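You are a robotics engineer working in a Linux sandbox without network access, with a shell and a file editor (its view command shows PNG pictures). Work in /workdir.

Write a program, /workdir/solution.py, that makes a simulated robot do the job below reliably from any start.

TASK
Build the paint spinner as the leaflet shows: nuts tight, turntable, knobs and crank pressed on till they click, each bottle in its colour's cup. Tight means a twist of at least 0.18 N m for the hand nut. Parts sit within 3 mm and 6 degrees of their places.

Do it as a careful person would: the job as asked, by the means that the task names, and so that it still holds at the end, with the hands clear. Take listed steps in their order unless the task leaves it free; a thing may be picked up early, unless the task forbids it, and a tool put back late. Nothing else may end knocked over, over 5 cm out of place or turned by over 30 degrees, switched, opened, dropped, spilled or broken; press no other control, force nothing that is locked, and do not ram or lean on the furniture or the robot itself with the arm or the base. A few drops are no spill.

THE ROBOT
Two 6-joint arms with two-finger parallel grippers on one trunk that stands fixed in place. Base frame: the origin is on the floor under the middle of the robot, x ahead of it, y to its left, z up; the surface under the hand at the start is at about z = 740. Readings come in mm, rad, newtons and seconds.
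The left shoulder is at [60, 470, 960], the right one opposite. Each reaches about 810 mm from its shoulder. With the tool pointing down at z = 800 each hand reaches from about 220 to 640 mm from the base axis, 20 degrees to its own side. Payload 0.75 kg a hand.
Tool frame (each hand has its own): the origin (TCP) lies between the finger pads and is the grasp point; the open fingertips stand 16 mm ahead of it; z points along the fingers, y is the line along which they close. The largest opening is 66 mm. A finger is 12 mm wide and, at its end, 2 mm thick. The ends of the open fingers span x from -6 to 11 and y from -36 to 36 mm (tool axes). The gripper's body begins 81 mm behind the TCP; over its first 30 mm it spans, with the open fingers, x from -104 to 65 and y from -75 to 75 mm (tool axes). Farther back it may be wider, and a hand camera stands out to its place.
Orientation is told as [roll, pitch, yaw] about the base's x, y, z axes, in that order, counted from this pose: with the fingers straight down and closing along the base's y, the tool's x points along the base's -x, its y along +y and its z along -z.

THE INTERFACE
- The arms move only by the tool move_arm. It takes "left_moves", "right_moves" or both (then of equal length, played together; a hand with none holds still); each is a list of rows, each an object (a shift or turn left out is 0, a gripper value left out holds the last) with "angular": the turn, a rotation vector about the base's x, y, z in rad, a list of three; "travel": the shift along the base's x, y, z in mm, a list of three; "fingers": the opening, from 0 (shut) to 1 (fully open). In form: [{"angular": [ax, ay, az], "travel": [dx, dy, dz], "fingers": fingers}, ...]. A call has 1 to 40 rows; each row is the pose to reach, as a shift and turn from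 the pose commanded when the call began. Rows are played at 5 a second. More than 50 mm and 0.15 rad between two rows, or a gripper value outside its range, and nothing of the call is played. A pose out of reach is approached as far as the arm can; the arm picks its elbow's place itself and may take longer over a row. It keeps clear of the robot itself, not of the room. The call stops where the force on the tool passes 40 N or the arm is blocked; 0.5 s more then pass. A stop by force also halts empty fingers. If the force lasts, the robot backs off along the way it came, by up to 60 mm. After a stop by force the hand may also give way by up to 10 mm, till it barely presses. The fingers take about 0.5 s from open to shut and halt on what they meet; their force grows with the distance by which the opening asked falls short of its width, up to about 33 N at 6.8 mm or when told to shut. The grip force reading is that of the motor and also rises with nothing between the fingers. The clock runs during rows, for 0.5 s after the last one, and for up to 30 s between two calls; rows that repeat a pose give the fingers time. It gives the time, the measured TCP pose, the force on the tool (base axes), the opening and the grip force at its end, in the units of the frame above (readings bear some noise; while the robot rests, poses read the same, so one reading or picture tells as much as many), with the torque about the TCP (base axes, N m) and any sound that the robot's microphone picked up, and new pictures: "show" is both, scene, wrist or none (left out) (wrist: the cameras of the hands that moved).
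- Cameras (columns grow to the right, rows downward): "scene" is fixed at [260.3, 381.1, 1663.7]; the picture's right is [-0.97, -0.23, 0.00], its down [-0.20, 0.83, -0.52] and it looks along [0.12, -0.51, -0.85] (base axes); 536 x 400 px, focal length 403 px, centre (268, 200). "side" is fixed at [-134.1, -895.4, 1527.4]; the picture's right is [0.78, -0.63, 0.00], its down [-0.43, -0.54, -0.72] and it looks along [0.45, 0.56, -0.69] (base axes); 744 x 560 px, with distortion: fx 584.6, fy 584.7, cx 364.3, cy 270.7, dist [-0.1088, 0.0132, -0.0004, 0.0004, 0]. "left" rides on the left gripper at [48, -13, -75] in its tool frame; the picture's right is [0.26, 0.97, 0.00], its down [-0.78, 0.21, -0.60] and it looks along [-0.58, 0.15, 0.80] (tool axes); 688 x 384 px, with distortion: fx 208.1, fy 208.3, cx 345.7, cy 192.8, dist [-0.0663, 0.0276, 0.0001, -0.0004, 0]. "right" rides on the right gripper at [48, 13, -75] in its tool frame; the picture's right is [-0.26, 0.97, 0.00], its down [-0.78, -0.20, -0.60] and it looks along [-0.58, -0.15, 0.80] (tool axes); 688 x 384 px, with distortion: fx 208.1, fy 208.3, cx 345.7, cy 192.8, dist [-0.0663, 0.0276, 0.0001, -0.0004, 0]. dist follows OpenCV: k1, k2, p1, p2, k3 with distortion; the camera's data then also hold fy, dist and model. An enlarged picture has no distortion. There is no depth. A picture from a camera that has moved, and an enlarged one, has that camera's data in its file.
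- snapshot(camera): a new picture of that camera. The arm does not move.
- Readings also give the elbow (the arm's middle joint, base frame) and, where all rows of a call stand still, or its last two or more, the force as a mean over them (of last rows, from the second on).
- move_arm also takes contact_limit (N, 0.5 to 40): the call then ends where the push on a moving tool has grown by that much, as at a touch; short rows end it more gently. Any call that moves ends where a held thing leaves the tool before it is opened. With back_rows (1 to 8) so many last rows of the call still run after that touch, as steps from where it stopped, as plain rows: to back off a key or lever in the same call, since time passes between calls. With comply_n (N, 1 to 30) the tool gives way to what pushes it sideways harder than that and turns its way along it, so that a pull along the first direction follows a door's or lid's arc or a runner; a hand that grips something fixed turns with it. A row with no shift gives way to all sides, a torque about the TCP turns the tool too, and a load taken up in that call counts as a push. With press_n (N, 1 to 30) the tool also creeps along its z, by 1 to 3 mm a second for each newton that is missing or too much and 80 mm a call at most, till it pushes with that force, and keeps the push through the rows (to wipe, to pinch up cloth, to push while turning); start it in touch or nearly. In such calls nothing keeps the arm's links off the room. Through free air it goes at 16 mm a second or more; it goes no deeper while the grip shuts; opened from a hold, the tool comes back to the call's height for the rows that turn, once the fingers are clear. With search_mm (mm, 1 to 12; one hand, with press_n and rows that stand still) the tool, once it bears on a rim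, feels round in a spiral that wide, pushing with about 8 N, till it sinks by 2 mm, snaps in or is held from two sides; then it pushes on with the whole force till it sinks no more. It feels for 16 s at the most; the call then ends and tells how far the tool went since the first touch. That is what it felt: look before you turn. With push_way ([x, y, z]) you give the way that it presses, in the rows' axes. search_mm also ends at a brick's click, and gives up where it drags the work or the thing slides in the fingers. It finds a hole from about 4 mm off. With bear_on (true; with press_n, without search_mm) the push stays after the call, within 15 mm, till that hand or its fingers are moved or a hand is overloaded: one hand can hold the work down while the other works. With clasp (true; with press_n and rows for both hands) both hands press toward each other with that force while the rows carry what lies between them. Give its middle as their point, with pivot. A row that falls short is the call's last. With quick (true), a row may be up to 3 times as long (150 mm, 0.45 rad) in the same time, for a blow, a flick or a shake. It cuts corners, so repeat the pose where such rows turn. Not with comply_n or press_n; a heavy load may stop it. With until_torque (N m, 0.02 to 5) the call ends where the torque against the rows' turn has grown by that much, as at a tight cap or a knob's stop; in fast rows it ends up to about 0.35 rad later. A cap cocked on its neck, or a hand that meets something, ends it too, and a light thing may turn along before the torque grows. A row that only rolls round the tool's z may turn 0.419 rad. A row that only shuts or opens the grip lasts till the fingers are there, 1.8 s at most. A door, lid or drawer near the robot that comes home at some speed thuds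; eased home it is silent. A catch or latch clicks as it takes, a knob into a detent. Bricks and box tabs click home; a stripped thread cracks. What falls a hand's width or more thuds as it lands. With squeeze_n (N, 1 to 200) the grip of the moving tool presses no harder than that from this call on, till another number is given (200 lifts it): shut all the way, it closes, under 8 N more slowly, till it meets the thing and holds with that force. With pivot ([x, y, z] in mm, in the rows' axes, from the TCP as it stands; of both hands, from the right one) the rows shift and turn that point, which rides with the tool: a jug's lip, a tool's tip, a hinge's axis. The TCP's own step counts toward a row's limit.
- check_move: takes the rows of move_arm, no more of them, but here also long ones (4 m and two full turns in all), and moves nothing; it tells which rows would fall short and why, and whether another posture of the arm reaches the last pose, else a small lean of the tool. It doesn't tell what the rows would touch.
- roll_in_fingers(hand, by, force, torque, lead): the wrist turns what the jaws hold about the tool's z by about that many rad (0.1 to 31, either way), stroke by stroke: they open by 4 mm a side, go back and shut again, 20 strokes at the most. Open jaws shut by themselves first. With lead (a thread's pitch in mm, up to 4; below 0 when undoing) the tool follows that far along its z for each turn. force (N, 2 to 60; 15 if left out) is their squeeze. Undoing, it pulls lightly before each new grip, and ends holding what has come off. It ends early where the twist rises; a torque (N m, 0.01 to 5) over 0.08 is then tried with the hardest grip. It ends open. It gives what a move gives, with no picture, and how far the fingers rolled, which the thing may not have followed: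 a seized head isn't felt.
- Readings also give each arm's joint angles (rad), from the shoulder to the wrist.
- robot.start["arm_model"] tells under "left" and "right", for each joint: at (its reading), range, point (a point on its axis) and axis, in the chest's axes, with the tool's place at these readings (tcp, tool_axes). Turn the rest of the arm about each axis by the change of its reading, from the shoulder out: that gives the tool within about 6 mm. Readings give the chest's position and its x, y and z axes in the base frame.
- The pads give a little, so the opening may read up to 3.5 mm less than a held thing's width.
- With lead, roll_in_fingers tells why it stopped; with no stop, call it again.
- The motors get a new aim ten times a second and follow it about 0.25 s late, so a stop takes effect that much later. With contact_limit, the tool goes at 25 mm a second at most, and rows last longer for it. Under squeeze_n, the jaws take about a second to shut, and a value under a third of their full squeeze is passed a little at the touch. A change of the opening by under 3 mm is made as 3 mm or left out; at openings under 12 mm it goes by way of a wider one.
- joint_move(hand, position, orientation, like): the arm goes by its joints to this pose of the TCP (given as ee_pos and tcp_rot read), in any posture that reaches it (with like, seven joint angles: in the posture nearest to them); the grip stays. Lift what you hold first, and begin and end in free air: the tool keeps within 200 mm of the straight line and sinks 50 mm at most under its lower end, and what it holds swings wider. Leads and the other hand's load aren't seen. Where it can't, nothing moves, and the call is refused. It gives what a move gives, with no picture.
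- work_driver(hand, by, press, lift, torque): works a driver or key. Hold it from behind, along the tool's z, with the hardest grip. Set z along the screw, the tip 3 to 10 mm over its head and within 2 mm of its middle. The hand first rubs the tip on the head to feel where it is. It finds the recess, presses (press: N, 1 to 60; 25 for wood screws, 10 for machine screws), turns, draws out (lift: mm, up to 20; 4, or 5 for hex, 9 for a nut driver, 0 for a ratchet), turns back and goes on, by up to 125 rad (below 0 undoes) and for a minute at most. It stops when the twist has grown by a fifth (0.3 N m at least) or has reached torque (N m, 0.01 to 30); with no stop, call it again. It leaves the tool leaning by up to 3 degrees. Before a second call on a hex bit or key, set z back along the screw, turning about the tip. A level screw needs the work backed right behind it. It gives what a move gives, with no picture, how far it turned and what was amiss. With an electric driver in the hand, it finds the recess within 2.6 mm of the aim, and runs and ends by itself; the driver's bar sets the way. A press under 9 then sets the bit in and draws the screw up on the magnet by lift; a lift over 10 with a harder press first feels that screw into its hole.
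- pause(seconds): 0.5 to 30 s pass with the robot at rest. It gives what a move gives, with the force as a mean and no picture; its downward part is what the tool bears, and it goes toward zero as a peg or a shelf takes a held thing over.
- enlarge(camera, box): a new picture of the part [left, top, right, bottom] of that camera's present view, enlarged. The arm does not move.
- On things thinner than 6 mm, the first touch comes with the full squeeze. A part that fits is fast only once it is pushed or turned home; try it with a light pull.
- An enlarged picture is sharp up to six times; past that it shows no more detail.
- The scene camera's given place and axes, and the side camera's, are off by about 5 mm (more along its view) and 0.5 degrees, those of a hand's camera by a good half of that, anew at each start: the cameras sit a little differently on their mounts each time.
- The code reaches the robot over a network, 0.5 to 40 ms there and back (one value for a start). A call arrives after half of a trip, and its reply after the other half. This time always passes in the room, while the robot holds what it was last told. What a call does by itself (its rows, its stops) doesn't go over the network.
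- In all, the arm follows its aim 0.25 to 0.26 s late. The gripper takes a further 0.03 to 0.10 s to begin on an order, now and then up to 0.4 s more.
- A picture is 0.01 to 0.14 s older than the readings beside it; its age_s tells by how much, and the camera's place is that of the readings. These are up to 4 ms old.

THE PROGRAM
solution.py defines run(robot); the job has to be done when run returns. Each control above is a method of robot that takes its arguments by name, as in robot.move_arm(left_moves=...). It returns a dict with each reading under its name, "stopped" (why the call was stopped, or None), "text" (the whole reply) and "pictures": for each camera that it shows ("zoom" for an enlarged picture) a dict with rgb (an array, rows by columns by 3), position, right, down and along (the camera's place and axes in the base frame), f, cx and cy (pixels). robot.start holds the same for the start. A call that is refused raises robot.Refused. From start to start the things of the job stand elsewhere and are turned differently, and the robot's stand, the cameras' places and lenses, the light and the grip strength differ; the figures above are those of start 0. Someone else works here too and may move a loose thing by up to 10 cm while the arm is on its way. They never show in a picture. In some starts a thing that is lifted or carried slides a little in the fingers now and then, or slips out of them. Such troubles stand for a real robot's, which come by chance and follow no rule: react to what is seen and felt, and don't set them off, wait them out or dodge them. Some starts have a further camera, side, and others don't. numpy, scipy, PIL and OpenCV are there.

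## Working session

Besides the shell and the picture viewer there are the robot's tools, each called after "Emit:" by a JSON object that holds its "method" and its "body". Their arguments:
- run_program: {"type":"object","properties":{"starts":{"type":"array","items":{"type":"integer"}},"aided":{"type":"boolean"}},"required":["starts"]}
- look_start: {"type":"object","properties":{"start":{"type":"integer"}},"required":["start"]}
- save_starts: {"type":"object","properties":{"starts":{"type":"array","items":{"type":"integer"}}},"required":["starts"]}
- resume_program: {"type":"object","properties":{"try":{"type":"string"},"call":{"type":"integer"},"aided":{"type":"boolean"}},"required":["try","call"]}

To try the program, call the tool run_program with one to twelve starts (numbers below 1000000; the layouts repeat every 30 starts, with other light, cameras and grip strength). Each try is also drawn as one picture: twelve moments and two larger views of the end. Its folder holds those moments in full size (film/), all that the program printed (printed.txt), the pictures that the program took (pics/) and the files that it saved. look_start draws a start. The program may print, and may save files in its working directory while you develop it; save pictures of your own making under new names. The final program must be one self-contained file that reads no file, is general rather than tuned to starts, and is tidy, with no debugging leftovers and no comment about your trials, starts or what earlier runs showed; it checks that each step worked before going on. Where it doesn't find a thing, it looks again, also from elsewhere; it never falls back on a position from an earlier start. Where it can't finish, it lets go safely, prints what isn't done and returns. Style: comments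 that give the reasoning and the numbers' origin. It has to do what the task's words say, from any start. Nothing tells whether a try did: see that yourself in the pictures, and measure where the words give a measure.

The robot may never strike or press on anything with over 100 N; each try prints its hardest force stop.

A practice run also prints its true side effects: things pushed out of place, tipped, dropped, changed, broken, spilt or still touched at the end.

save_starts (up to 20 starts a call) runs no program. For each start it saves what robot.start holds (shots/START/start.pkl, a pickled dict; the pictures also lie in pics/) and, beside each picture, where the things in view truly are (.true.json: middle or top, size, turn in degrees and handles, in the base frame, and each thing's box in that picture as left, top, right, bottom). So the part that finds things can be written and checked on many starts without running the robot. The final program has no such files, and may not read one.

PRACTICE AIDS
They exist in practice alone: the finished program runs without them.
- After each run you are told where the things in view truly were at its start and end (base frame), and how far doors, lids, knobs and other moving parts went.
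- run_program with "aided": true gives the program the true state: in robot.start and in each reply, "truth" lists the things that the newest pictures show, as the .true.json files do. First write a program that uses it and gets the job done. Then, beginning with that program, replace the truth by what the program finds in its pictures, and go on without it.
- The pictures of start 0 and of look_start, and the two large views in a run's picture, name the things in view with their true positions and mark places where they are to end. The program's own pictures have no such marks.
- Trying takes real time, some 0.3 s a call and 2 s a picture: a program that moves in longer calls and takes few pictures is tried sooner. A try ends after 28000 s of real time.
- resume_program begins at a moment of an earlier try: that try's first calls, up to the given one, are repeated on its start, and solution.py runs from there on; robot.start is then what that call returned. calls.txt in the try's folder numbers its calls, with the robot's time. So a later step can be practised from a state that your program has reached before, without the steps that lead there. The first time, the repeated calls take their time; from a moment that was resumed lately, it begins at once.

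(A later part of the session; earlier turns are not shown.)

```bash
cd /workdir && cat src/i_plan.py src/g_find.py
```

```text
# ---------------------------------------------------------------------------------------------
# Planning: how to hold a part so that the hand can reach, and has room, both where the part is
# and where it goes. A part that is too far away or lies badly is set down on the way.
# ---------------------------------------------------------------------------------------------

class Grip(NamedTuple):
    width: float            # between the pads
    heights: tuple          # where on the part the pads may sit
    floor: float            # how low on it the fingertips may go while it stands
    squeeze: float          # N
    leans: int = 90         # how far the hand may lean from the part's axis, in degrees
    radius: float = 0.0     # for a wall: how far from the axis it is,
    slope: float = 0.0      # and how far it leans outward, in degrees
    slack: float = 6.0      # the gap at each pad while the hand is open


GRIPS = {
    "crank gear": Grip(18.6, (38,), 12, 25, 60), "double gear": Grip(19.7, (27.5,), 22.2, 30, 60),
    "spindle": Grip(15.9, (42,), 23.5, 25, 120), "spacer": Grip(18, (24, 17, 9), 2, 20, 150),
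    "bridge": Grip(46.2, (2.9,), -5, 33, 40, slack=4.5), "nut": Grip(25.2, (10.5,), 2, 25, 60),
    "turntable": Grip(16.8, (12.5,), 4.5, 30, 60), "knob": Grip(26, (13.5,), 6, 30, 100),
    "crank": Grip(21.1, (9.5,), 1.5, 30, 60), "grip": Grip(15.7, (16, 21, 10), 2, 30, 150, slack=5),
    "guard": Grip(3.2, (34,), -99, 33, 50, 71.9, 9.5), "dish": Grip(0.6, (10.5,), -99, 7, 30, 50.8, 45, 4.2),
    **{colour + " bottle": Grip(23.8, (34, 41, 18), 2, 10, 160) for colour in CUPS},
}
LIFT = 60.0         # a hand has to be able to rise this far from where it works
RESERVE = np.array([0.1, 0.15, 0.25, 0.2, 0.15, 0.3])        # rad: what each joint may need for a part that sits 4 degrees askew
DETOUR = 2.5        # the cost of setting a part down on the way: that of a lean of 55 degrees


def opening_for(kind):
    return GRIPS[kind].width + 2 * GRIPS[kind].slack


@cache
def holds(kind):
    """The tool's poses in the part's frame, and how much worse each is than a straight, deep hold.
    The hand leans about the line along which it closes, so that both pads lie flat on the part."""
    grip, found = GRIPS[kind], []
    depths = (12,) if kind == "dish" else (3,) if grip.radius else (3, 10, 12.5, 14.3)
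    turns = (0, 180) if grip.radius or kind in NOT_ROUND else (0,)
    # Each site: how far along the part, how high, the floor there, the hand's turn, and a cost.
    sites = [(0, height, grip.floor, turn, 0.1 * k) for k, height in enumerate(grip.heights) for turn in turns]
    if kind == "bridge":            # anywhere between the collar and the crank's hole
        sites += [(along, *site[1:4], (along / 50) ** 2) for along in (30, -20, 50) for site in sites]
    if kind == "crank":             # above its arm, the hub can be held from any side
        sites += [(0, 13, 9.3, turn, 1) for turn in range(30, 360, 30)]
    # Leaning the other way by over 20 degrees, the camera would be too low to see over a wall.
    leans = np.radians(range(-grip.leans, (20 if grip.radius else grip.leans) + 1, 10))
    for (along, height, floor, turn, cost), lean in product(sites, leans):
        height += 3 * (kind == "guard" and lean < -0.8)         # else the inner finger would lie on the rim
        least = TIP - (height - floor - 7 * abs(np.sin(lean))) / np.cos(lean) if abs(lean) < 1.3 else 0
        for depth in {max(least, depth) for depth in depths}:
            if depth < TIP - 1.4:
                R = rx(-np.radians(grip.slope)) @ rz(np.radians(turn)) @ ry(-lean) @ DOWN
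                found.append((pose(R, (along, grip.radius, height)) @ shift(-1, 0, -depth),
                              cost + min((lean / 0.6) ** 2, 2 + abs(lean)) + 0.3 * (depth / 12.5) ** 6))
    return np.array([G for G, _ in found]), np.array([cost for _, cost in found])


def alike(kind, M):
    """The poses in which a part looks the same as in M; the first has its y level."""
    if kind in NOT_ROUND:
        return M[None]
    return M @ pose(rz(np.arctan2(-M[2, 1], -M[2, 0]))) @ SPINS


def effort(arm, room, poses, opening, lift=LIFT):
    """How awkward each of an array of tool poses is: infinite if out of reach or in something."""
    flat = poses.reshape(-1, 4, 4)
    q, risen = arm.joints_for(flat), arm.joints_for(raised(flat, lift))
    good = within_range(q) & within_range(risen)
    clear = np.where(good, 0.0, -1.0)
    for points in (hand_points(opening)[::17], hand_points(opening)):       # a few points rule most poses out
        for some in np.array_split(np.flatnonzero(clear >= 0), good.sum() // 150 + 1):
            clear[some] = room.clearance(flat[some], points)
    reserve = (np.minimum(np.minimum(q, risen) - JOINT_LOW, JOINT_HIGH - np.maximum(q, risen)) / RESERVE).min(1)
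    cost = (0.4 * ramp(q[:, 2], 0.8, 0.46) + 0.12 * q[:, 3] ** 2 + ramp(q[:, 4], 0.6, 0.2) + 0.03 * q[:, 5] ** 2
            + 4 * ramp(reserve, 1, 0) ** 2 + 1.5 * ramp(clear, 5, 0) ** 2 + 0.3 * ramp(clear, 12, 4))
    return np.where(clear >= 0, cost, np.inf).reshape(poses.shape[:-2])


def with_spare(cost, steps):
    """The costs for a hand that also has to be able to turn so many of SPINS' steps each way."""
    return np.max([np.roll(cost, k, -1) for k in range(-steps, steps + 1)], axis=0)


def free_spots(room, usable, kind, shoulders, count, band=(370, 550)):
    """Flat, bare places for a part, with room round them and within a band of distances from these shoulders."""
    radius = SHAPES[kind].size / 2 * (0.9 if GRIPS[kind].radius else 1) + 5
    X = MAP_PLACES
    heights = np.where((room.heights == PEG_TOP) & (kind == "guard"), MAT, room.heights)    # it may stand on a peg
    overhang = radius - 28 if GRIPS[kind].radius else 0         # a wide, flat foot may jut out over a mat's edge
    flat = np.maximum(*(np.minimum(distance_to((heights > floor) | ~usable), distance_to(heights != floor) + overhang)
                        for floor in (TABLE, MAT)))
    worth = np.minimum(distance_to(room.heights > PEG_TOP) - radius, 70) + np.minimum(distance_to(room.heights > MAT), radius + 15)
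    for shoulder in shoulders:
        reach = np.linalg.norm(X - shoulder[:2], axis=-1)
        outside = abs(reach - np.clip(reach, *band))
        worth -= outside * 90 / np.ptp(band) + (outside / 20) ** 2
    worth[flat < radius] = -np.inf
    spots = []
    while len(spots) < count and worth.max() > -np.inf:
        cell = np.unravel_index(worth.argmax(), MAP_SIZE)
        spots.append(np.r_[X[cell], heights[cell]])
        worth[np.linalg.norm(X - X[cell], axis=-1) < 50] = -np.inf
    return spots


def stops_for(part, M, room, usable):
    """Poses in which a part can be set down on its way."""
    kind, stops = part.kind, []
    if kind == "bridge" and tilt_of(M) < 0.12:                      # back on its rails, turned end for end
        stops.append(M @ pose(rz(np.pi)))
    wishes = [(SHOULDER.values(), 3)] + [([shoulder], 2) for shoulder in SHOULDER.values()]
    for shoulder in SHOULDER.values():      # a hand that is stretched out flat can only come a little nearer
        reach = np.linalg.norm((part.middle - shoulder)[:2])
        if 660 < reach < 850:
            wishes += [([shoulder], 2, (reach - nearer - 20, reach - nearer)) for nearer in (45, 90)]
    for wish in wishes:
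        for k, spot in enumerate(free_spots(room, usable, kind, *wish)):
            stops += [resting(kind, 0, yaw, spot) for yaw in np.radians(range(0, 360, 30 if kind in NOT_ROUND else 360))]
            if tilt_of(M) > 1 and 90 in RESTS[kind] and k == 0:
                stops += [resting(kind, 90, yaw, spot) for yaw in np.radians(range(0, 360, 45))]
    return stops


class Move(NamedTuple):
    cost: float             # of the whole way to the seat
    arm: Arm
    hold: np.ndarray        # the tool in the frame of the part as it lies
    stop: np.ndarray        # where the part is set down; None for its seat


def plan(arms, part, room, usable, seat_cost, surcharge, avoid=()):
    """The first move of the cheapest way for a part to its seat, or None. seat_cost(arm, holds) tells what
    each hold costs there, surcharge is added to a way with no stop, and avoid lists tool poses that failed."""
    kind, opening = part.kind, opening_for(part.kind)
    G, own = holds(kind)
    X = part.points
    lowest = X[X[:, 2] < X[:, 2].min() + 1]
    floor = np.median(np.minimum(room.heights[cells(lowest)], MAT))     # surer than the part's height in a picture
    M = raised(part.M, max(floor - X[:, 2].min(), 0) + (kind == "bridge") * 1.5)
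    tools = alike(kind, M)[None] @ G[:, None]
    worry = sum(3 * ramp(np.linalg.norm(tools[..., :3, :3] - N[:3, :3], axis=(-2, -1)), 1.0, 0.3) for N in avoid)
    here = np.array([effort(arm, room, tools, opening) + worry for arm in arms])
    leave = here.min(2) + own                                           # for each arm and hold
    arrive = np.array([seat_cost(arm, G) for arm in arms])
    options = [(leave + arrive + surcharge, None)]
    if options[0][0].min() > DETOUR + 1:
        stops = stops_for(part, M, room, usable)
        there = np.array([[effort(arm, room, alike(kind, N)[None] @ G[:, None], opening).min(1) for arm in arms]
                          for N in stops]).reshape(len(stops), len(arms), len(G))
        onward = (there + own + arrive).min((1, 2))                     # from each stop to the seat
        second = np.array([(there + own + cost).min((1, 2)) + DETOUR + rest for cost, rest in zip(there, onward)])
        options += [(leave + cost + DETOUR + rest, N)
                    for N, cost, rest in zip(stops, there, np.minimum(onward, second.min(0, initial=np.inf)))]
    cost, stop = min(options, key=lambda option: option[0].min())
    if cost.min() == np.inf:
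        return None
    k, hold = np.unravel_index(cost.argmin(), cost.shape)
    return Move(cost.min(), arms[k], inv(M) @ tools[hold, here[k, hold].argmin()], stop)


# ---------------------------------------------------------------------------------------------
# The leaflet's steps.
# ---------------------------------------------------------------------------------------------

class Step(NamedTuple):
    kind: str
    host: str               # the part that it goes on
    seat: tuple             # its foot's place on the host
    entry: float            # how far above the seat it first has to fit
    free: float             # below this height nothing but a crooked hold or a gear's teeth can hold it up
    spare: int = 0          # how many of SPINS' steps the hand has to be able to turn there, each way


SPACER_TOP, BRIDGE_TOP = 33.9, 39.7
THREAD_END = 37.0           # the posts have a small step there
STEPS = [
    Step("crank gear", "base", (CRANK_X, PIN_Y, 0), PIN_TOP, 20),
    Step("double gear", "base", (DOUBLE_X, PIN_Y, 0), PIN_TOP, 20, 1),
    Step("spindle", "base", (SPINDLE_X, PIN_Y, 0), PIN_TOP, 20, 1),
    *(Step("spacer", "base", (x, PIN_Y, 0), POST_TOP, THREAD_END - 3) for x in (-POST_X, POST_X)),
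    Step("bridge", "base", (0, PIN_Y, SPACER_TOP), POST_TOP - SPACER_TOP, 1.5),
    *(Step("nut", "base", (x, PIN_Y, BRIDGE_TOP), POST_TOP - BRIDGE_TOP, 10.5, 1) for x in (-POST_X, POST_X)),
    Step("guard", "bridge", (SPINDLE_X, 0, 5.8), 6.2, 3),
    Step("turntable", "spindle", (0, 0, 54), 9.8, 5.5),
    Step("dish", "turntable", (0, 0, 4.1), 16.6, 12),
    Step("knob", "turntable", (0, 0, 5.5), 15.2, 9),
    Step("crank", "crank gear", (0, 0, 50.7), 9.3, 5),
    Step("grip", "crank", (THROW, 0, 9.3), 11.7, 6.5),
    *(Step(colour + " bottle", "base", (*CUPS[colour], 0.5), CUP_TOP - 0.5, 4.5) for colour in CUPS),
]
# The finger under the dish's rim can't go down into the guard: the dish is let go on the hub, this
# far above its seat and with the held side (its +y) tipped up.
DISH_RELEASE = shift(z=9) @ pose(rx(np.radians(12)))


def seats_for(step, host, base):
    """The poses in which the hand may leave a part on its host, and a cost for each."""
    seat = pose(base[:3, :3], apply(host, step.seat))
    if step.kind == "bridge":
        return seat[None], np.zeros(1)
    if step.kind == "crank":        # it turns freely, but the leaflet shows it pointing along the base
        return seat @ SPINS, 2 * abs(wrap(np.arange(len(SPINS)) * SPIN))
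    return seat @ SPINS @ (DISH_RELEASE if step.kind == "dish" else np.eye(4)), np.zeros(len(SPINS))


def seat_costs(arm, room, step, seats, G):
    """For each hold and each of the seat's poses."""
    poses, extra = seats
    return with_spare(effort(arm, room, poses[None] @ G[:, None], opening_for(step.kind)), step.spare) + extra


# ---------------------------------------------------------------------------------------------
# Finding the parts.
# ---------------------------------------------------------------------------------------------

def resting_belief(tilt, height=3.0):
    """What is known of a part on the table before it is seen: nearly level, and about how high."""
    return belief((tilt, tilt, 0.5), (15, 15, height))


def merit_of(views, shape, M, others=(), in_view=0.6):
    """How well the views bear a part's pose out: about 0.8 where it is right, under 0.5 elsewhere,
    and less where a smaller share of it than in_view is in the pictures."""
    edges, colours, shares = np.array([agreement(view, shape, M, others) for view in views]).T
    weight = 0.25 if {"black", "white"} & set(shape.cone_colours) else 0.5      # these differ little from the mats
    return ((1 - weight) * edges + weight * np.minimum(1.3 * colours, 1)) @ shares / max(shares.sum(), in_view)


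def best_phase(views, shape, M, others=()):
    """A gear's pose, turned about its axis to where its teeth are."""
    turns = [M @ pose(rz(2 * np.pi * k / 8 / shape.tooth_count)) for k in range(-4, 4)]
    return max(turns, key=lambda N: sum(agreement(view, shape, N, others)[0] for view in views))


def sharpen(views, shape, M, prior, others=()):
    """Fits a part that is within a few mm of its pose, first in pictures in which it is small."""
    guess = M
    for pixels_a_mm in (0.8, 1.6, 3.5, 9):
        small = [view.shrunk(int(round(view.scale(M[:3, 3]) / pixels_a_mm))) for view in views]
        if shape.tooth_count and pixels_a_mm == 1.6:
            M = best_phase(small, shape, M, others)
            guess = guess @ pose(rz(heading((inv(guess) @ M)[:3, 0])))
        M = fit(small, shape, M, prior, (3, 3), others, guess)[0]
    return M


def best_of(tried, count):
    """The poses with the highest scores, from pairs of score and pose."""
    return [M for _, M in sorted(tried, key=lambda pair: -pair[0])[:count]]


def recognise(view, kind, place, reach, floor=MAT - 2):
    """The best pose for this kind of part within reach of a place, and its merit."""
    shape, tried = SHAPES[kind], []
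    small = view.shrunk(int(round(view.scale(place) / np.clip(40 / shape.size, 0.6, 1.5))))
    for rest in RESTS[kind]:
        if rest in (0, 180) and kind not in NOT_ROUND:
            yaws = np.arange(4) * np.pi / 2 / shape.tooth_count if shape.tooth_count else [0]
        else:
            yaws = np.radians(np.arange(0, 360, 5 if kind == "bridge" else 45 if rest == 35 else 15))
        for yaw in yaws:
            M = resting(kind, rest, yaw, np.r_[place[:2], floor])
            middle = apply(M, shape.middle)
            M = moved(M, np.r_[0, 0, 0, view.at_height(view.project(place), middle[2]) - middle])
            tried.append(slide_into_place(small, shape, M, reach))
    best = [sharpen([view], shape, M, resting_belief(0.12)) for M in best_of(tried, 3)]
    return max(((merit_of([view], shape, M), M) for M in best), key=lambda t: t[0])


def hollowness(view, part):
    """Which end of the crank's grip a view shows (0 for its foot), and how dark that end's middle
    is beside its rim; None if it shows neither well."""
    eye, length = apply(inv(part.M), view.eye), 2 * part.shape.middle[2]
    end = UPWARD * length * (eye[2] > length / 2)
    uv = view.project(apply(part.M, end + np.multiply.outer((1.5, 2.8, 5.6, 6.2), SPINS[:, :3, 0])))
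    if abs(unit(eye - end)[2]) < 0.5 or view.shows(uv).mean() < 0.7:
        return None
    middle, rim = np.median(sample(view.rgb, uv).reshape(2, -1), axis=1)
    return end[2], middle / rim


def views_of(views, X, size, count):
    """Those of the views that show a place best: all round it, large and from above."""
    ring = X + size / 2 * np.array([rz(a)[:, 0] for a in np.arange(8) * np.pi / 4] + [0 * UPWARD])
    worth = [view.shows(view.project(ring)).mean() ** 3 * view.scale(X) * unit(view.eye - X)[2] for view in views]
    return [views[k] for k in np.argsort(worth)[::-1][:count] if worth[k] > 0.3 * max(worth)]


def blobs(share, kind):
    """The middles of the patches on a colour's chart that have about the size of this kind."""
    size, width = SHAPES[kind].size, np.ptp(SHAPES[kind].points[:, 1])
    mask = cv2.morphologyEx((share > 0.4).astype(np.uint8), cv2.MORPH_OPEN, np.ones((int(width / 6 / CELL) + 1,) * 2))
    found = []
    for outline in cv2.findContours(mask, cv2.RETR_EXTERNAL, cv2.CHAIN_APPROX_NONE)[0]:
        (column, row), sides, _ = cv2.minAreaRect(outline)
        short, long = (np.sort(sides) + 1) * CELL
        if short > 0.4 * width and long < 1.3 * size + 20 and (size < 90 or long > size / 2):
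            middle = np.r_[MAP_CORNER + np.array([row, column]) * CELL, CHART_HEIGHT]
            found.append((cv2.contourArea(outline) * CELL ** 2 / size ** 2, middle))
    return [middle for _, middle in sorted(found, key=lambda f: -f[0])[:12]]


def find_parts(views, chart, kinds, known):
    """Recognises parts of these kinds, the largest first, apart from the known things' points."""
    found = []
    on_table = cv2.blur((chart["wood"] + chart["mat"]).astype(np.float32), (121, 121)) > 0.15
    for kind in sorted(set(kinds), key=lambda kind: (-np.ptp(SHAPES[kind].points[:, :2], axis=0).prod(), kind)):
        taken = distance_to(np.any([footprint(X) for X in known + [part.points for part in found]], axis=0)) < 3
        shape, tried = SHAPES[kind], []
        for place in blobs(chart[shape.colour] * (on_table & ~taken), kind):
            best = views_of(views, place, shape.size + 10, 3)
            for first in best[:2]:
                M = recognise(first, kind, place, 8 + shape.size / 5)[1]
                merits = [merit_of([view], shape, sharpen([view], shape, M, belief(0.03, 2))) for view in best]
                tried.append((np.mean(merits) - 0.1 / len(merits), M))
            for view in best:
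                view.maps.clear()
        fresh = []
        for merit, M in sorted(tried, key=lambda t: -t[0]):
            part = Part(kind, M)
            if merit > 0.45 and all(np.linalg.norm(part.middle - other.middle) > 15 for other in fresh):
                fresh.append(part)
        found += fresh[:kinds.count(kind)]
    return found
```

```bash
cd /workdir && cat src/j_bench.py src/c_arm.py
```

```text
# ---------------------------------------------------------------------------------------------
# The work bench: what is known of it, looking, and moving the hands over it.
# ---------------------------------------------------------------------------------------------

GOOD_FIT, FAIR_FIT = 0.5, 0.4      # the lesser merit will do where the hand has felt that the part is
HOLLOW = 0.6        # the grip's hole is a quarter as bright as its rim, its shut end about as bright


class Bench:
    def __init__(self, robot):
        self.robot = robot
        self.arms = self.right, self.left = Arm(robot, "right"), Arm(robot, "left")
        self.base = self.heights = self.usable = None
        self.parts, self.fitted = [], {}

    def survey_views(self, aside=0.0):
        """Pictures of the whole work area, from above the leaflet's top. The parts lie within
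        530 mm of the base to either side; the wall at the table's end is some 300 mm farther."""
        views = []
        for arm in self.arms:
            self.park(*(other for other in self.arms if other is not arm))
            rows = [y for y in self.base.M[1, 3] + aside + np.arange(-420, 550, 120) if (y < 0) == (arm is self.right)]
            for k, y in enumerate(rows):
                for x in (290, 450, 610)[::(-1) ** k]:
                    way = np.array([x, y, 0]) - SHOULDER[arm.side] * (1, 1, 0)
                    reach = np.linalg.norm(way)
                    M = pose(hand_axes(heading(way), np.interp(reach, (250, 450, 560, 720), (-0.05, 0.05, 0.25, 0.35))),
                             SHOULDER[arm.side] + way * min(560 / reach, 1) + (0, 0, 60))
                    arm.swing_to(arm.joints_for(M), WIDE_OPEN)
                    sight = arm.tool @ arm.mount[:, 3]
                    views.append(arm.look(sight[:3] + 370 * arm.tool[:3, :3] @ CLEAR_SIGHT, 340))
                    views[-1].note_wood()
        return views

    def survey(self):
        """Calibrates the arms, finds all parts and maps the table."""
        high_views, views = [], []
        self.base = self.fitted["base"] = Part("base", calibrate_arms(self.arms, high_views))
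        for aside in (0, 60):
            views += self.survey_views(aside)
            chart = colour_chart(views, {SHAPES[kind].colour for kind in KIT} | {"wood", "mat"})
            self.parts = find_parts(views, chart, KIT, [self.base.points])
            if len(self.parts) == len(KIT):
                break
        self.heights = height_map(views + high_views, chart, self.things())
        self.usable = footprint(np.concatenate([part.points for part in self.things()]))    # surely on the table
        for part in self.parts:
            if part.kind == "bridge":
                self.usable &= ~footprint(part.points)                                     # it hides its rails

    def things(self, *without):
        return [part for part in [self.base] + self.parts if part not in without]

    def room(self, *without):
        return Room(self.heights, self.things(*without, *(arm.load for arm in self.arms)))

    def in_front(self, part):
        """The shapes and poses of what may hide this part."""
        return [(other.shape, other.M) for other in self.things(part)
                if np.linalg.norm(other.middle - part.middle) < (other.shape.size + part.shape.size) / 2 + 90]

    def see(self, views, part, prior, loose=None, reach=0, least=GOOD_FIT, tipped=()):
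        """Fits a part to these views, from up to reach mm off, and keeps the fit if it is good.
        Where it is poor, the looser prior gets a try, if need be from the tipped poses, and is
        believed if it fits clearly better."""
        shape, others, guess = part.shape, self.in_front(part), part.M
        coarse = lambda: views[0].shrunk(int(round(views[0].scale(part.middle) / np.clip(40 / shape.size, 0.6, 1.5))))
        if reach:
            guess = slide_into_place(coarse(), shape, guess, reach)[1]
        M = sharpen(views, shape, guess, prior, others)
        merit = merit_of(views, shape, M, others, 0.2)
        if merit < 0.8 and loose is not None:
            starts = [M, fit(views, shape, guess, loose, (40,) + COARSE, others)[0]]
            if merit < GOOD_FIT:
                starts += best_of([slide_into_place(coarse(), shape, N, 5) for N in tipped], 4)
            for start in starts:
                N = sharpen(views, shape, sharpen(views, shape, start, loose, others), loose, others)
                other = merit_of(views, shape, N, others, 0.2)
                if other > merit + 0.1:
                    merit, M = other - 0.08, N
        if merit > least:
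            part.put(M, part.carrier)
        return merit

    def moving_points(self, arm, opening=None):
        """Points on the hand and on what it holds, in the tool's frame."""
        points = hand_points(round(max(arm.width, opening or 0)))
        if arm.load is None:
            return points
        X = arm.load.shape.points
        return np.r_[points, with_margin(apply(arm.load.local, X[::len(X) // 600 + 1]), 2)]

    def travel(self, arm, goal, opening=None):
        """Takes the hand straight up, across and straight down to a pose, as low as there is room."""
        room, points, start = self.room(), self.moving_points(arm, opening), arm.tool
        droop = min(4 + gap(start, goal)[0] / 20, 14)       # a long move keeps less well to its way
        routes = []
        for rise, pull in product((0, 12, 30, 55, 85, 120, 170, 230), (0, 0.25)):
            top = max(start[2, 3], goal[2, 3]) + rise
            ends = [raised(M, top - M[2, 3]) for M in (start, goal)]
            inner = [moved(M, np.r_[0, 0, 0, (SHOULDER[arm.side] - M[:3, 3]) * (pull, pull, 0)]) for M in ends]
            corners = [arm.joints_for(M) for M in ([ends[0], *inner, ends[1]] if pull else ends)]
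            path = np.concatenate([np.linspace(a, b, int(abs(b - a).max() / 0.025) + 2) for a, b in zip(corners, corners[1:])])
            clear = room.clearance(np.array([raised(forward(arm.side, q), -droop) for q in path]), points).min()
            routes.append((min(clear, droop), ends, corners))
            if clear >= droop:
                break
        _, ends, corners = max(routes, key=lambda route: route[0])
        if ends[0][2, 3] > start[2, 3] + 1:
            arm.move(ends[0], 20)
        for q in corners[1:]:
            arm.swing_to(q, opening)
        if ends[1][2, 3] > goal[2, 3] + 1:
            arm.move(goal, 20)

    def park(self, *arms):
        for arm in arms:
            M = forward(arm.side, PARKED[arm.side])
            if gap(arm.tool, M)[0] > 60:
                if self.heights is None:
                    arm.swing_to(PARKED[arm.side])
                else:
                    self.travel(arm, M)

    def use(self, arm):
        self.park(*(other for other in self.arms if other is not arm))
        return arm

    def nearer_arm(self, X):
        reach = [np.linalg.norm((X - SHOULDER[arm.side])[:2]) for arm in self.arms]
        return self.right if reach[0] < max(reach[1], 620) else self.left

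    def look_from_above(self, arm, X, distance, yaws=(0, 0.6, -0.6, 1.2, -1.2), leans=(0.2, 0, 0.45, -0.2, 0.7)):
        """Takes the camera to the first of these viewpoints on X that the arm can reach."""
        room, bearing = self.room(), heading(X - SHOULDER[arm.side])
        poses = np.array([arm.viewpoint(X, distance + farther, hand_axes(bearing + yaw, lean))
                          for farther in (0, 50, 120) for yaw in yaws for lean in leans])
        good = within_range(arm.joints_for(poses)) & (room.clearance(raised(poses, -15), hand_points(WIDE_OPEN)) > 10)
        self.travel(arm, poses[good.argmax() if good.any() else -1], None if arm.load else WIDE_OPEN)

    def inspect(self, part):
        """Measures a loose part from close by. Tells whether it is still there."""
        arm, shape = self.use(self.nearer_arm(part.middle)), part.shape
        self.look_from_above(arm, part.middle, 165 + shape.size / 3)
        view = arm.look(part.middle, 1.1 * shape.size + 45)
        cocked = [part.M @ pose(rot(angle * axis)) for angle in (0.25, 0.45, 0.65) for axis in SPINS[::2, :3, 0]]
        merit = self.see([view], part, resting_belief(0.12), resting_belief(0.2, 5), 15, tipped=cocked)
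        if merit < 0.65:
            other, M = recognise(view, part.kind, part.middle, 20)
            if other > max(merit, GOOD_FIT):
                merit = other
                part.put(M, None)
        if merit < GOOD_FIT:
            return False
        # One picture tells a small part's tilt and height poorly, and most stand or lie level on the floor.
        axis, middle, others = part.M[:3, 2], part.middle, self.in_front(part)
        M = pose(swing(axis, unit(axis * (1, 1, 0)) if abs(axis[2]) < 0.5 else UPWARD) @ part.M[:3, :3])
        above = middle[2] + (apply(M, shape.points) - apply(M, shape.middle))[:, 2].min() - min(self.heights[cells(middle)], MAT)
        if above < 6:
            middle = view.at_height(view.project(middle), middle[2] - above)
        M = sharpen([view], shape, shift(*(middle - apply(M, shape.middle))) @ M, resting_belief(0.004, 1.5), others)
        if merit_of([view], shape, M, others) > merit - (0.15 if gap(M, part.M)[1] < 0.12 else 0.04):
            part.put(M, None)
        if part.kind == "grip":
            self.tell_ends(arm, part)
        return True

    def tell_ends(self, arm, part):
        """The crank's grip has nearly the same outline either way round, so look into one end."""
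        axis = part.M[:3, 2]
        if abs(axis[2]) < 0.7:
            yaw = wrap(heading(axis) - heading(part.middle - SHOULDER[arm.side]), np.pi)
            self.look_from_above(arm, part.middle, 160, (yaw, 0.75 * yaw, yaw + np.pi), (0.6, 0.5, 0.75))
        view = arm.look(part.middle, 60)
        self.see([view], part, resting_belief(0.01, 1.5), reach=8)
        self.check_ends(view, part)

    def check_ends(self, view, part):
        """Turns the grip's pose end for end if the view shows its hole at the top or none at its foot."""
        seen = hollowness(view, part)
        note("ends", seen)
        if seen and (seen[1] < HOLLOW) == (seen[0] > 0):
            part.put(part.M @ pose(rx(np.pi), 2 * part.shape.middle), part.carrier)

    def views_round(self, X):
        """Four pictures of the table to some 200 mm round a place."""
        arm, views = self.use(self.nearer_arm(X)), []
        for corner in SPINS[3::6]:
            self.look_from_above(arm, X + 70 * corner[:3, 0], 380)
            views.append(arm.look(X + 20 * corner[:3, 0], 420))
        return views

    def locate(self, part):
        """Finds a loose part: where it was last seen, else round that place, else anywhere."""
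        X, colour = np.r_[part.middle[:2], CHART_HEIGHT], part.shape.colour
        alike_in_colour = [other.points for other in self.parts if other is not part and other.shape.colour == colour]
        cups = [apply(self.base.M, apply(shift(*place), SHAPES["knob"].points)) for place in CUPS.values()]
        for look in (None, lambda: self.views_round(X), self.survey_views, lambda: self.survey_views(60)):
            if look:
                views = look()
                found = find_parts(views, colour_chart(views, {colour, "wood", "mat"}), [part.kind], alike_in_colour + cups)
                if not found:
                    continue
                part.put(found[0].M, None)
            if self.inspect(part):
                return
        raise Failure(f"the {part.kind} wasn't found")


# ---------------------------------------------------------------------------------------------
# The arms: geometry (from robot.start["arm_model"]) and motion against the joints' friction.
# ---------------------------------------------------------------------------------------------

SHOULDER = {"right": np.array([60.0, -470, 960]), "left": np.array([60.0, 470, 960])}
UPPER_ARM, FOREARM, HAND = np.array([59.55, 0, 300.0]), 300.0, 199.7
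DOWN = np.diag([-1.0, 1, -1])                                   # the tool's axes at roll = pitch = yaw = 0
WRIST_TO_TOOL = np.array([[0, 0, 1.0], [0, 1, 0], [-1, 0, 0]])
# The joint ranges, less a margin; the elbow and the wrist's pitch also stay off their straight
# positions, where small moves of the tool need large moves of the joints.
JOINT_LOW = np.array([-2.9, -1.7, 0.46, -2.6, 0.2, -2.88])
JOINT_HIGH = np.array([2.9, 1.215, 2.95, 2.6, 2.1, 2.88])
STRETCH = 601.6                         # from shoulder to wrist, with the elbow just past that margin
WIDE_OPEN = 66.0
TOUCH = 5.0                             # N: on the way down through free air the force reads under 4
STIFFNESS = np.array([43, 265, 227, 78, 37, 10.4])      # N m a rad; fits the force of a push on the table
LEAST_TURN = np.array([0.5, 1, 1, 2, 2, 2]) / 1000     # smaller turns are lost in the readings' noise


def links(side, q):
    """The elbow, the wrist and the tool's pose at these joint angles."""
    A = rz(q[0]) @ ry(q[1])
    B = A @ ry(q[2] - np.pi / 2)
    W = B @ rx(q[3]) @ ry(q[4]) @ rx(q[5])
    elbow = SHOULDER[side] + A @ UPPER_ARM
    wrist = elbow + B[:, 0] * FOREARM
    return elbow, wrist, pose(W @ WRIST_TO_TOOL, wrist + W[:, 0] * HAND)


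def forward(side, q):
    return links(side, q)[2]


def inverse(side, M, stretch=605.8):
    """Joint angles, elbow up, for one tool pose or a stack of them; pulled in if it is too far."""
    w = M[..., :3, 3] - M[..., :3, 2] * HAND - SHOULDER[side]
    upper, bend = np.linalg.norm(UPPER_ARM), np.arctan2(UPPER_ARM[0], UPPER_ARM[2])
    d = np.minimum(np.linalg.norm(w, axis=-1), stretch)
    q0 = np.arctan2(w[..., 1], w[..., 0])
    q1 = (np.arctan2(np.hypot(w[..., 0], w[..., 1]), w[..., 2]) - bend
          - np.arccos(np.clip((upper ** 2 + d ** 2 - FOREARM ** 2) / (2 * upper * d), -1, 1)))
    q2 = np.pi + bend - np.arccos(np.clip((upper ** 2 + FOREARM ** 2 - d ** 2) / (2 * upper * FOREARM), -1, 1))
    B = Rotation.from_euler("ZY", np.stack([q0, q1 + q2 - np.pi / 2], -1)).as_matrix()
    W = np.swapaxes(B, -1, -2) @ M[..., :3, :3] @ WRIST_TO_TOOL.T
    return np.stack([q0, q1, q2, np.arctan2(W[..., 1, 0], -W[..., 2, 0]), np.arccos(np.clip(W[..., 0, 0], -1, 1)),
                     np.arctan2(W[..., 0, 1], W[..., 0, 2])], -1)


def jacobian(side, q):
    """The tool's turn and shift (base axes) for each rad of each joint."""
    elbow, wrist, M = links(side, q)
    A = rz(q[0])
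    B = A @ ry(q[1] + q[2] - np.pi / 2)
    axes = np.array([UPWARD, A[:, 1], A[:, 1], B[:, 0], (B @ rx(q[3]))[:, 1], M[:3, 2]])
    points = np.array([SHOULDER[side], SHOULDER[side], elbow, wrist, wrist, wrist])
    return np.r_[axes.T, np.cross(axes, M[:3, 3] - points).T]


def hand_axes(yaw, lean=0.0):
    """Fingers down, closing level; a positive lean points them outward along the yaw."""
    return rz(yaw) @ ry(-lean) @ DOWN


def between(A, B, share):
    return pose(rot(rotvec(B[:3, :3] @ A[:3, :3].T) * share) @ A[:3, :3], A[:3, 3] + (B[:3, 3] - A[:3, 3]) * share)


def gap(A, B):
    return np.linalg.norm(A[:3, 3] - B[:3, 3]), np.linalg.norm(rotvec(A[:3, :3] @ B[:3, :3].T))


def lag(side, q):
    """How far each joint's command has to lead it in a slow move: a share for the arm's weight
    and one against the way it turns, for friction. Both were measured over the work space."""
    _, wrist, M = links(side, q)
    outward = rz(q[0])[:, 0]
    reach = (wrist + 100 * M[:3, 2] - SHOULDER[side]) @ outward
    weight = np.array([0, -0.0485 * reach, -6, 1, -1 - 5 * M[:3, 2] @ outward, 0])
    friction = np.array([2, 9 + 0.0205 * reach, 7, 1.5, 3.5, 2])
    return weight / 1000, friction / 1000


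class Mishap(Exception):
    """A move that went wrong, after which the step can be tried again."""


class Arm:
    """Moves an arm by its joints, with their lag added to every command."""

    def __init__(self, robot, side):
        self.robot, self.side = robot, side
        self.offset = np.zeros(6)               # true joint angles less their readings
        self.squeeze = self.load = None
        self.clicks = 0                         # how many have been heard while this arm moved
        self.read(robot.start)
        self.command = self.q.copy()
        self.lens = robot.start["pictures"][side]
        self.told_mount = inv(self.tool) @ camera_pose(self.lens)
        self.mount, self.mount_doubt = self.told_mount.copy(), 5.0
        self.balance, self.woods = np.full(3, 1 / 255, np.float32), []

    def read(self, reply):
        self.reply = reply
        R = Rotation.from_euler("xyz", reply[self.side + "_tcp_rot"]).as_matrix() @ DOWN
        self.q = inverse(self.side, pose(R, reply[self.side + "_ee_pos"]))
        self.width = reply[self.side + "_grip_width"]
        self.force = np.array(reply.get(self.side + "_mean force", reply[self.side + "_force"]))
        self.moment = np.array(reply[self.side + "_moment"])
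        self.clicks += any(sound in reply.get("heard", "") for sound in ("snap", "click"))

    @property
    def tool(self):
        return forward(self.side, self.q + self.offset)

    M = tool                                    # as the carrier of a part

    def joints_for(self, M):
        return inverse(self.side, M, STRETCH) - self.offset

    def send(self, commands, opening=None, **options):
        """Plays joint commands as rows, split where a step is longer than a row may be. Returns
        False at a stop that the options asked for; any other stop is a mishap."""
        steps, last = [], self.command
        for command in commands:
            far, turn = gap(forward(self.side, last), forward(self.side, command))
            count = int(max(far / 46, turn / 0.14)) + 1
            steps += [last + (command - last) * (k + 1) / count for k in range(count)]
            last = command
        for k in range(0, len(steps), 40):
            start, rows = forward(self.side, self.command), []
            for command in steps[k:k + 40]:
                d = difference(forward(self.side, command), start)
                rows.append({"angular": d[:3].tolist(), "travel": d[3:].tolist()})
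                if opening is not None:
                    rows[-1]["fingers"] = float(np.clip(opening / WIDE_OPEN, 0, 1))
            self.read(self.robot.move_arm(**{self.side + "_moves": rows}, **options))
            if self.reply["stopped"]:               # the robot then holds its pose, against most of the arm's weight
                self.command = self.q + 0.75 * lag(self.side, self.q)[0]
                if not options or "left the tool" in self.reply["stopped"]:
                    raise Mishap(self.reply["stopped"])
                return False
            self.command = command
        return True

    def follow(self, path, opening=None, learn=True, **options):
        """Plays joint angles, one set for each row. The robot doesn't report its command, so
        after a free move it is taken to lead each joint that has turned by just that joint's lag."""
        commands, last, lead, way = [], self.q, self.command - self.q, np.zeros(6)
        for q in path:
            moving = abs(q - last) > LEAST_TURN
            way, last = np.where(moving, np.sign(q - last), way), np.where(moving, q, last)
            weight, friction = lag(self.side, last)
            lead = np.where(way != 0, weight + way * friction, lead)
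            commands.append(last + lead)
        done = self.send(commands, opening, **options)
        if done and learn and self.force[2] < TOUCH:
            self.command = np.where(way != 0, self.q + lead, self.command)
        return done

    def line(self, goal, step):
        """Joint angles along a straight line to a tool pose, in rows of this many mm."""
        start = self.tool
        far, turn = gap(start, goal)
        count = int(max(far, turn * 300) / step) + 1
        return [self.joints_for(between(start, goal, (k + 1) / count)) for k in range(count)]

    def move(self, goal, step=8.0, opening=None, **options):
        """A straight move; after a slow one, two more rows let the joints come to rest."""
        path = self.line(goal, step)
        return self.follow(path + path[-1:] * (2 if step < 10 else 0), opening, **options)

    def approach(self, goal, back, within=0.8, tries=3):
        """Comes to a pose from the offset back, and does so again till it isn't beside it. The
        joints stick, so small corrections fail, but the same approach twice ends alike."""
        for k in range(tries):
            if k or gap(self.tool, goal)[0] > np.linalg.norm(back) + 3:
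                self.move(moved(goal, np.r_[0, 0, 0, back]), 12)
            self.move(goal, 4)
            miss = difference(self.tool, goal)
            if np.linalg.norm(np.cross(miss[3:], unit(back))) < within and np.linalg.norm(miss[:3]) < within / 80:
                break

    def swing_to(self, q, opening=None):
        """A fast move in free air, straight in the joints, with a soft start and end."""
        middle = forward(self.side, (self.q + q) / 2)
        far = gap(forward(self.side, self.q), middle)[0] + gap(middle, forward(self.side, q))[0]
        count = int(max(far / 40, abs(q - self.q).max() / 0.12)) + 1
        shares = np.r_[0.4, np.arange(1, count), count - 0.35, count - 0.1, count] / count
        return self.follow([self.q + (q - self.q) * s for s in np.sort(shares)], opening, learn=False)

    def fingers(self, opening, squeeze=None):
        options = {}
        if squeeze is not None and squeeze != self.squeeze:
            self.squeeze = options["squeeze_n"] = squeeze
        return self.send([self.command], opening, **options)

    def lost_load(self):
        return "left the tool" in self.reply["text"] or self.width < GRIPS[self.load.kind].width - 4

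    def twist_about(self, X):
        """The torque on the tool about the upright line through X."""
        return (self.moment + np.cross(self.tool[:3, 3] - X, self.force) / 1000)[2]

    def lead_for(self, force=(0, 0, 0), twist=0.0):
        """How far the joints' commands have to lead for the tool to push and twist this hard."""
        return jacobian(self.side, self.q).T @ np.r_[0, 0, twist, np.divide(force, 1000)] / STIFFNESS

    def push(self, force):
        """A step toward pushing straight down with this force. A command that simply lay deeper
        would push half as hard outward too, so each joint is led by its own share of the load."""
        sideways = self.force[:2] * ramp(np.linalg.norm(self.force[:2]), 2, 6)
        self.send([self.command + self.lead_for(np.r_[0.6 * sideways, np.clip(self.force[2] - force, -8, 12)])] * 3)

    def bear(self, force):
        """Pushes down with about this force on what the tool or its load stands on."""
        for _ in range(6):
            if abs(self.force[2] - force) > 1.5 + force / 10:
                self.push(force)

    def feel_round(self, width):
        """Has the robot search in a spiral for the hole under the load."""
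        before, down = self.q, -forward(self.side, self.q)[:3, :3] @ self.tool[2, :3]
        if self.send([self.command] * 3, press_n=8, search_mm=width, push_way=down.tolist()):
            self.command = self.command + self.q - before

    def look(self, X=None, size=None):
        """An enlarged picture that is size mm high at the place X; else the camera's whole view."""
        lens = self.lens
        whole = np.array(lens["rgb"].shape[1::-1], float)
        corner, span = np.zeros(2), whole
        if X is not None:
            x, y, z = apply(inv(self.tool @ self.mount), X)
            z = max(z, 20)
            span = whole * np.clip(size * lens["f"] / z / whole[1], 1 / 6, 1)
            bend = 1 + lens["dist"][0] * min((x * x + y * y) / z ** 2, 1)
            middle = np.array([x, y]) / z * bend * lens["f"] + (lens["cx"], lens["cy"])
            corner = np.clip(middle - span / 2, 0, whole - span)
        picture = self.robot.enlarge(camera=self.side, box=np.r_[corner, corner + span].tolist())["pictures"]["zoom"]
        self.q = inverse(self.side, camera_pose(picture) @ inv(self.told_mount))
        return View(picture, self)

    def viewpoint(self, X, distance, R):
        """The tool pose with these axes from which the camera sees X clear of the fingers."""
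        return pose(R, X - R @ (CLEAR_SIGHT * distance + self.mount[:3, 3]))


CLEAR_SIGHT = unit([-0.24, 0, 1])       # in the tool's axes: between the picture's top and the fingers
```

```bash
cd /workdir && cp -r src src_018 && sed -n 1,50p src/h_room.py && cat exp/dbg.py exp/e7.py && ls runs | tail -14
```

```text
# ---------------------------------------------------------------------------------------------
# A map of the table, and of how much room there is above it.
# ---------------------------------------------------------------------------------------------

CELL, MAP_CORNER, MAP_SIZE = 2.0, np.array([40.0, -1100]), (460, 850)
MAP_PLACES = MAP_CORNER + np.stack(np.indices(MAP_SIZE), -1) * CELL
CHART_HEIGHT = 752.0        # every loose part has some of its colour at about this height
PEG_TOP = 758.0             # the wooden pegs on the mats
UNSEEN = 1000.0             # nothing on the table is higher than the leaflet, at 985
STAND, ARM_FOOT = (186, 610, 840), 100      # a front corner of the robot's stand; the radius of each arm's foot
LEVELS = np.r_[740:752:1, 752:790:2, 790:860:4, 860:1020:15].astype(float)


class Part:
    """A part whose pose rides with its carrier: a hand, the base or nothing."""

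    def __init__(self, kind, M):
        self.kind, self.shape, self.carrier, self.local = kind, SHAPES[kind], None, M

    @property
    def M(self):
        return self.local if self.carrier is None else self.carrier.M @ self.local

    def put(self, M, carrier):
        self.carrier, self.local = carrier, M if carrier is None else inv(carrier.M) @ M

    @property
    def middle(self):
        return apply(self.M, self.shape.middle)

    @property
    def points(self):
        return apply(self.M, self.shape.points)


def cells(X):
    return tuple(np.clip((X[..., k] - MAP_CORNER[k]) / CELL + 0.5, 0, MAP_SIZE[k] - 1).astype(int) for k in (0, 1))


def distance_to(mask):
    return np.minimum(cv2.distanceTransform((~mask).astype(np.uint8), cv2.DIST_L2, 5), 1e4) * CELL


def patch_areas(mask):
    """For each cell, the area of the patch that it belongs to."""
    _, labels, stats, _ = cv2.connectedComponentsWithStats(mask.astype(np.uint8))
    return stats[labels, cv2.CC_STAT_AREA] * CELL ** 2 * mask



import pickle,os,time,traceback
np.set_printoptions(precision=2,suppress=True,linewidth=2200)
LOG=open('log.txt','w');ST={'n':0,'t':0,'k':0}
def _f(a): return '%.2f'%a if isinstance(a,(float,np.floating)) else str(a)
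def note(*a): LOG.write('# %d %.0fs '%(ST['n'],ST['t'])+' '.join(map(_f,a))+'\n');LOG.flush()
class Rec:
    def __init__(s,r): s.r=r;s.start=r.start;s.Refused=r.Refused;s.log=[];s.job=None
    def __getattr__(s,n):
        def f(**k):
            ST['n']+=1
            o=getattr(s.r,n)(**k);ST['t']=o.get('t',ST['t'])
            if n!='enlarge':
                h=k.get('hand') or ('left' if 'left_moves' in k else 'right');a=[x for x in s.job.arms if x.side==h][0]
                R=Rotation.from_euler("xyz",o[h+"_tcp_rot"]).as_matrix()@DOWN;M=forward(h,inverse(h,pose(R,o[h+'_ee_pos']))+a.offset)
                rows=k.get(h+'_moves',[]);opt={x:y for x,y in k.items() if not x.endswith('_moves') and x!='push_way'}
                known=('stop','t:','left_','right_','chest','left joints','right joints')
                extra=' | '.join(l for l in o['text'].split('\n') if l.strip() and not l.startswith(known))
                fr=__import__('sys')._getframe(1);st=[]
                while fr and len(st)<6: st.append(fr.f_code.co_name);fr=fr.f_back
                st=[x for x in st if x not in('send','follow','move','run','carry_out','w')]
                LOG.write('%d %.0fs %s %s r%d %s p%s F%s M%s w%.1f g%.0f %s %s %s\n'%(ST['n'],ST['t'],h[0],'<'.join(st[:2]),len(rows),rows and np.round(rows[-1]['travel'],1),np.round(M[:3,3],1),np.round(o.get(h+'_mean force',o[h+'_force'])),np.array(o[h+'_moment']),o[h+'_grip_width'],o[h+'_finger_force'],opt or '',(o['stopped'] or '')[:110],extra[:420]));LOG.flush()
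            s.log.append((n,k,{a:b for a,b in o.items() if a not in('pictures','truth')}));return o
        return f
def overlay(v,items,name,others=()):
    im=(np.clip(v.rgb*v.arm.balance,0,1)**0.8*255).astype(np.uint8)
    for sh,M in items:
        E=Edges(v,sh,M,others,spacing=7)
        for u,o in zip(E.uv,E.outline): cv2.circle(im,tuple(np.round(u*16).astype(int)),14,(0,255,0) if o else (0,255,255),-1,cv2.LINE_AA,4)
    ST['k']+=1;cv2.imwrite('o%04d_%03d_%s.jpg'%(ST['n'],ST['k'],name.replace(' ','_')),im[:,:,::-1])
_see=Bench.see
def w(self,views,part,*a,**k):
    M0=part.M;m=_see(self,views,part,*a,**k);d=difference(part.M,M0)
    note('see',part.kind,__import__('sys')._getframe(1).f_code.co_name,m,'d',np.degrees(d[:3]),d[3:],'at',part.M[:3,3],'tilt',np.degrees(tilt_of(part.M)))
    overlay(views[0],[(part.shape,part.M)],part.kind,self.in_front(part));return m
Bench.see=w
_sb=Builder.see_base
def w(self,view,*a):
    M0=self.base.M
    try: m=_sb(self,view,*a)
    finally: overlay(view,[(BASE,self.base.M)],'base',self.in_front(self.base))
    d=difference(self.base.M,M0);note('see base',__import__('sys')._getframe(1).f_code.co_name,m,'d',np.degrees(d[:3]),d[3:]);return m
Builder.see_base=w
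_sh=Builder.see_host
def w(self,arm,host,X):
    views=_sh(self,arm,host,X)
    if host is self.base: overlay(views[1],[(FITTINGS,self.base.M)],'pin',self.in_front(self.base))
    return views
Builder.see_host=w
ARMK=('offset','squeeze','command','told_mount','mount','mount_doubt','balance','woods','lens','q','width')
def checkpoint(job,name):
    th=job.things();car=lambda p:None if p.carrier is None else p.carrier.side if isinstance(p.carrier,Arm) else th.index(p.carrier)
    rest={k:v for k,v in vars(job).items() if k not in('robot','arms','right','left','base','parts','fitted')}
    d=dict(n=ST['n'],arms=[{k:getattr(a,k) for k in ARMK} for a in job.arms],parts=[(p.kind,p.local,car(p)) for p in th],fitted={k:th.index(p) for k,p in job.fitted.items()},rest=rest)
    import gzip;pickle.dump(d,gzip.open('ck_%s.pkl'%name,'wb',1));note('CHECKPOINT',name)
def drive(robot,job,first=0,last=99):
    for k,step in list(enumerate(job.steps()))[first:last]:
        checkpoint(job,str(k))
        try: job.carry_out(step)
        except Exception as e:
            note(traceback.format_exc());print(step.kind,repr(e)[:150])
            if any(a.load for a in job.arms) or k<6: break
    try: job.withdraw()
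    except Exception: note(traceback.format_exc())
    pickle.dump(robot.log,open('log.pkl','wb'))
def resume(robot,run,k,last=99):
    robot=Rec(robot);robot.job=job=Job.__new__(Job);restore(job,f'/workdir/runs/{run}/ck_{k}.pkl',robot);drive(robot,job,k,last)
def restore(job,fn,robot):
    import gzip;d=pickle.load(gzip.open(fn,'rb'));job.robot=robot;job.arms=[]
    for side,e in zip(('right','left'),d['arms']):
        a=Arm.__new__(Arm);vars(a).update(e);a.robot,a.side,a.load,a.reply,a.clicks=robot,side,None,{'text':''},0;job.arms.append(a)
    job.right,job.left=job.arms;th=[Part(k,M) for k,M,_ in d['parts']]
    for p,(_,_,c) in zip(th,d['parts']):
        if isinstance(c,str): p.carrier=getattr(job,c);p.carrier.load=p
        elif c is not None: p.carrier=th[c]
    job.base,job.parts=th[0],th[1:];job.fitted={k:th[i] for k,i in d['fitted'].items()};vars(job).update(d['rest']);ST['n']=d['n']
def run(robot):
    robot=Rec(robot);robot.job=job=Job(robot)
    job.survey();job.fitted['base']=job.base
    for p in job.parts: note('found',p.kind,p.middle,np.degrees(tilt_of(p.M)))
    print('parts',len(job.parts),'t',ST['t'])
    drive(robot,job)
017_start49
017_start52
018_start54
018_start55
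018_start56
018_start57
018_start59
018_start62
018_start66
018_start69
018_start70
018_start80
018_start81
018_start83
```

```bash
cd /workdir && grep -n "pressed" runs/018_start62/log.txt | head; cat exp/lg.sh; n=$(grep -n "pressed" runs/018_start62/log.txt | head -1 | cut -d: -f1); sed -n "$((n-14)),$((n+2))p" runs/018_start62/log.txt | cut -c1-220
```

```text
1104:# 1011 1634s pressed [  9.47 -11.55  15.59] 1
1267:# 1161 1885s pressed [ 3.13 -4.9  16.27] 2
1311:# 1199 1946s pressed [ 6.19  3.53 18.93] 1
1979:# 1756 2723s pressed [ 3.51  0.1  23.35] 2
#!/bin/bash
# lg.sh run from to [width]
awk -v a=$2 -v b=$3 '($1+0>=a && $1+0<=b) || ($1=="#" && $2>=a && $2<=b)' /workdir/runs/$1/log.txt | sed -E 's/ +/ /g; s/\[ /\[/g; s/ \]/\]/g; s/\. / /g; s/\.\]/]/g; s/ [0-9]+s / /; s/stopped in row//; s/the commanded pose.*one//' | cut -c1-${4:-170} | head -${5:-70}
1000 1620s l approach<bring_over r1 [-0.4 -2.3 -0.4] p[ 430.6 -124.2  845.6] F[-5.  7.  1.] M[-0.04 -0.09  0.03] w16.7 g33   
1001 1621s l approach<bring_over r5 [ -0.1   1.8 -14.2] p[ 432.4 -123.6  834.9] F[-1.  1.  1.] M[ 0.05  0.07 -0.03] w16.7 g33   
1002 1622s l approach<bring_over r1 [ 0.7 -3.  41.7] p[ 430.8 -122.2  844.7] F[ 5. -7. -2.] M[-0.05 -0.03  0.  ] w16.7 g33   
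1003 1624s l approach<bring_over r5 [ -0.1  -2.6 -32.5] p[ 433.8 -124.   839.5] F[-4.  6.  1.] M[ 0.07  0.07 -0.05] w16.7 g32   
1004 1624s l approach<bring_over r1 [-1.6 -3.  37.3] p[ 429.9 -126.2  847. ] F[ 4. -5. -1.] M[ 0.08  0.08 -0.04] w16.7 g33   
1005 1626s l approach<bring_over r5 [  0.5   8.  -46.6] p[ 429.8 -122.8  834.3] F[-2.  2.  1.] M[ 0.1   0.02 -0.02] w16.7 g33   
# 1005 1626s over [-1.61  1.49 10.67] [-0.03  0.26 -0.06]
1006 1627s l sink<work_in r5 [ 3.8 -4.  -1.2] p[ 433.6 -125.9  830.7] F[-3.  4.  1.] M[ 0.14  0.14 -0.08] w16.7 g33   
1007 1629s l sink<work_in r5 [ -6.1   2.9 -12.9] p[ 432.1 -125.2  825.2] F[-0.  1.  6.] M[-0.15 -0.11  0.02] w16.7 g33   
1008 1630s l sink<work_in r4 [ 3.1 -0.8  2. ] p[ 432.3 -125.7  825.3] F[-4.  5.  3.] M[ 0.05 -0.02  0.04] w16.7 g33   
1009 1632s l sink<work_in r4 [-1.9  3.4 -9.6] p[ 432.6 -126.   825.2] F[-1.  2. 12.] M[ 0.18  0.1  -0.05] w16.7 g33   
# 1009 1632s sunk 1.56 [ 1.2 -1.7]
1010 1633s l push<press r3 [ 0.4 -0.3  1.3] p[ 432.5 -126.1  825.3] F[-6.  8.  8.] M[-0.1  -0.02  0.01] w16.7 g32   
1011 1634s l push<press r3 [-14.   11.3 -31.1] p[ 431.  -123.5  824.4] F[  9. -12.  16.] M[-0.35 -0.33  0.12] w16.6 g33   heard: snap
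# 1011 1634s pressed [  9.47 -11.55  15.59] 1
1012 1635s l push<bear r4 [ 27.2 -11.4  45.7] p[ 432.5 -124.4  824.3] F[-4.  2.  0.] M[ 0.18  0.31 -0.09] w16.6 g33   
1013 1636s l push<bear r3 [-14.   -2.  -12.5] p[ 432.4 -125.   824.1] F[ 2. -1.  9.] M[ 0.21  0.03 -0.02] w16.6 g33   
```

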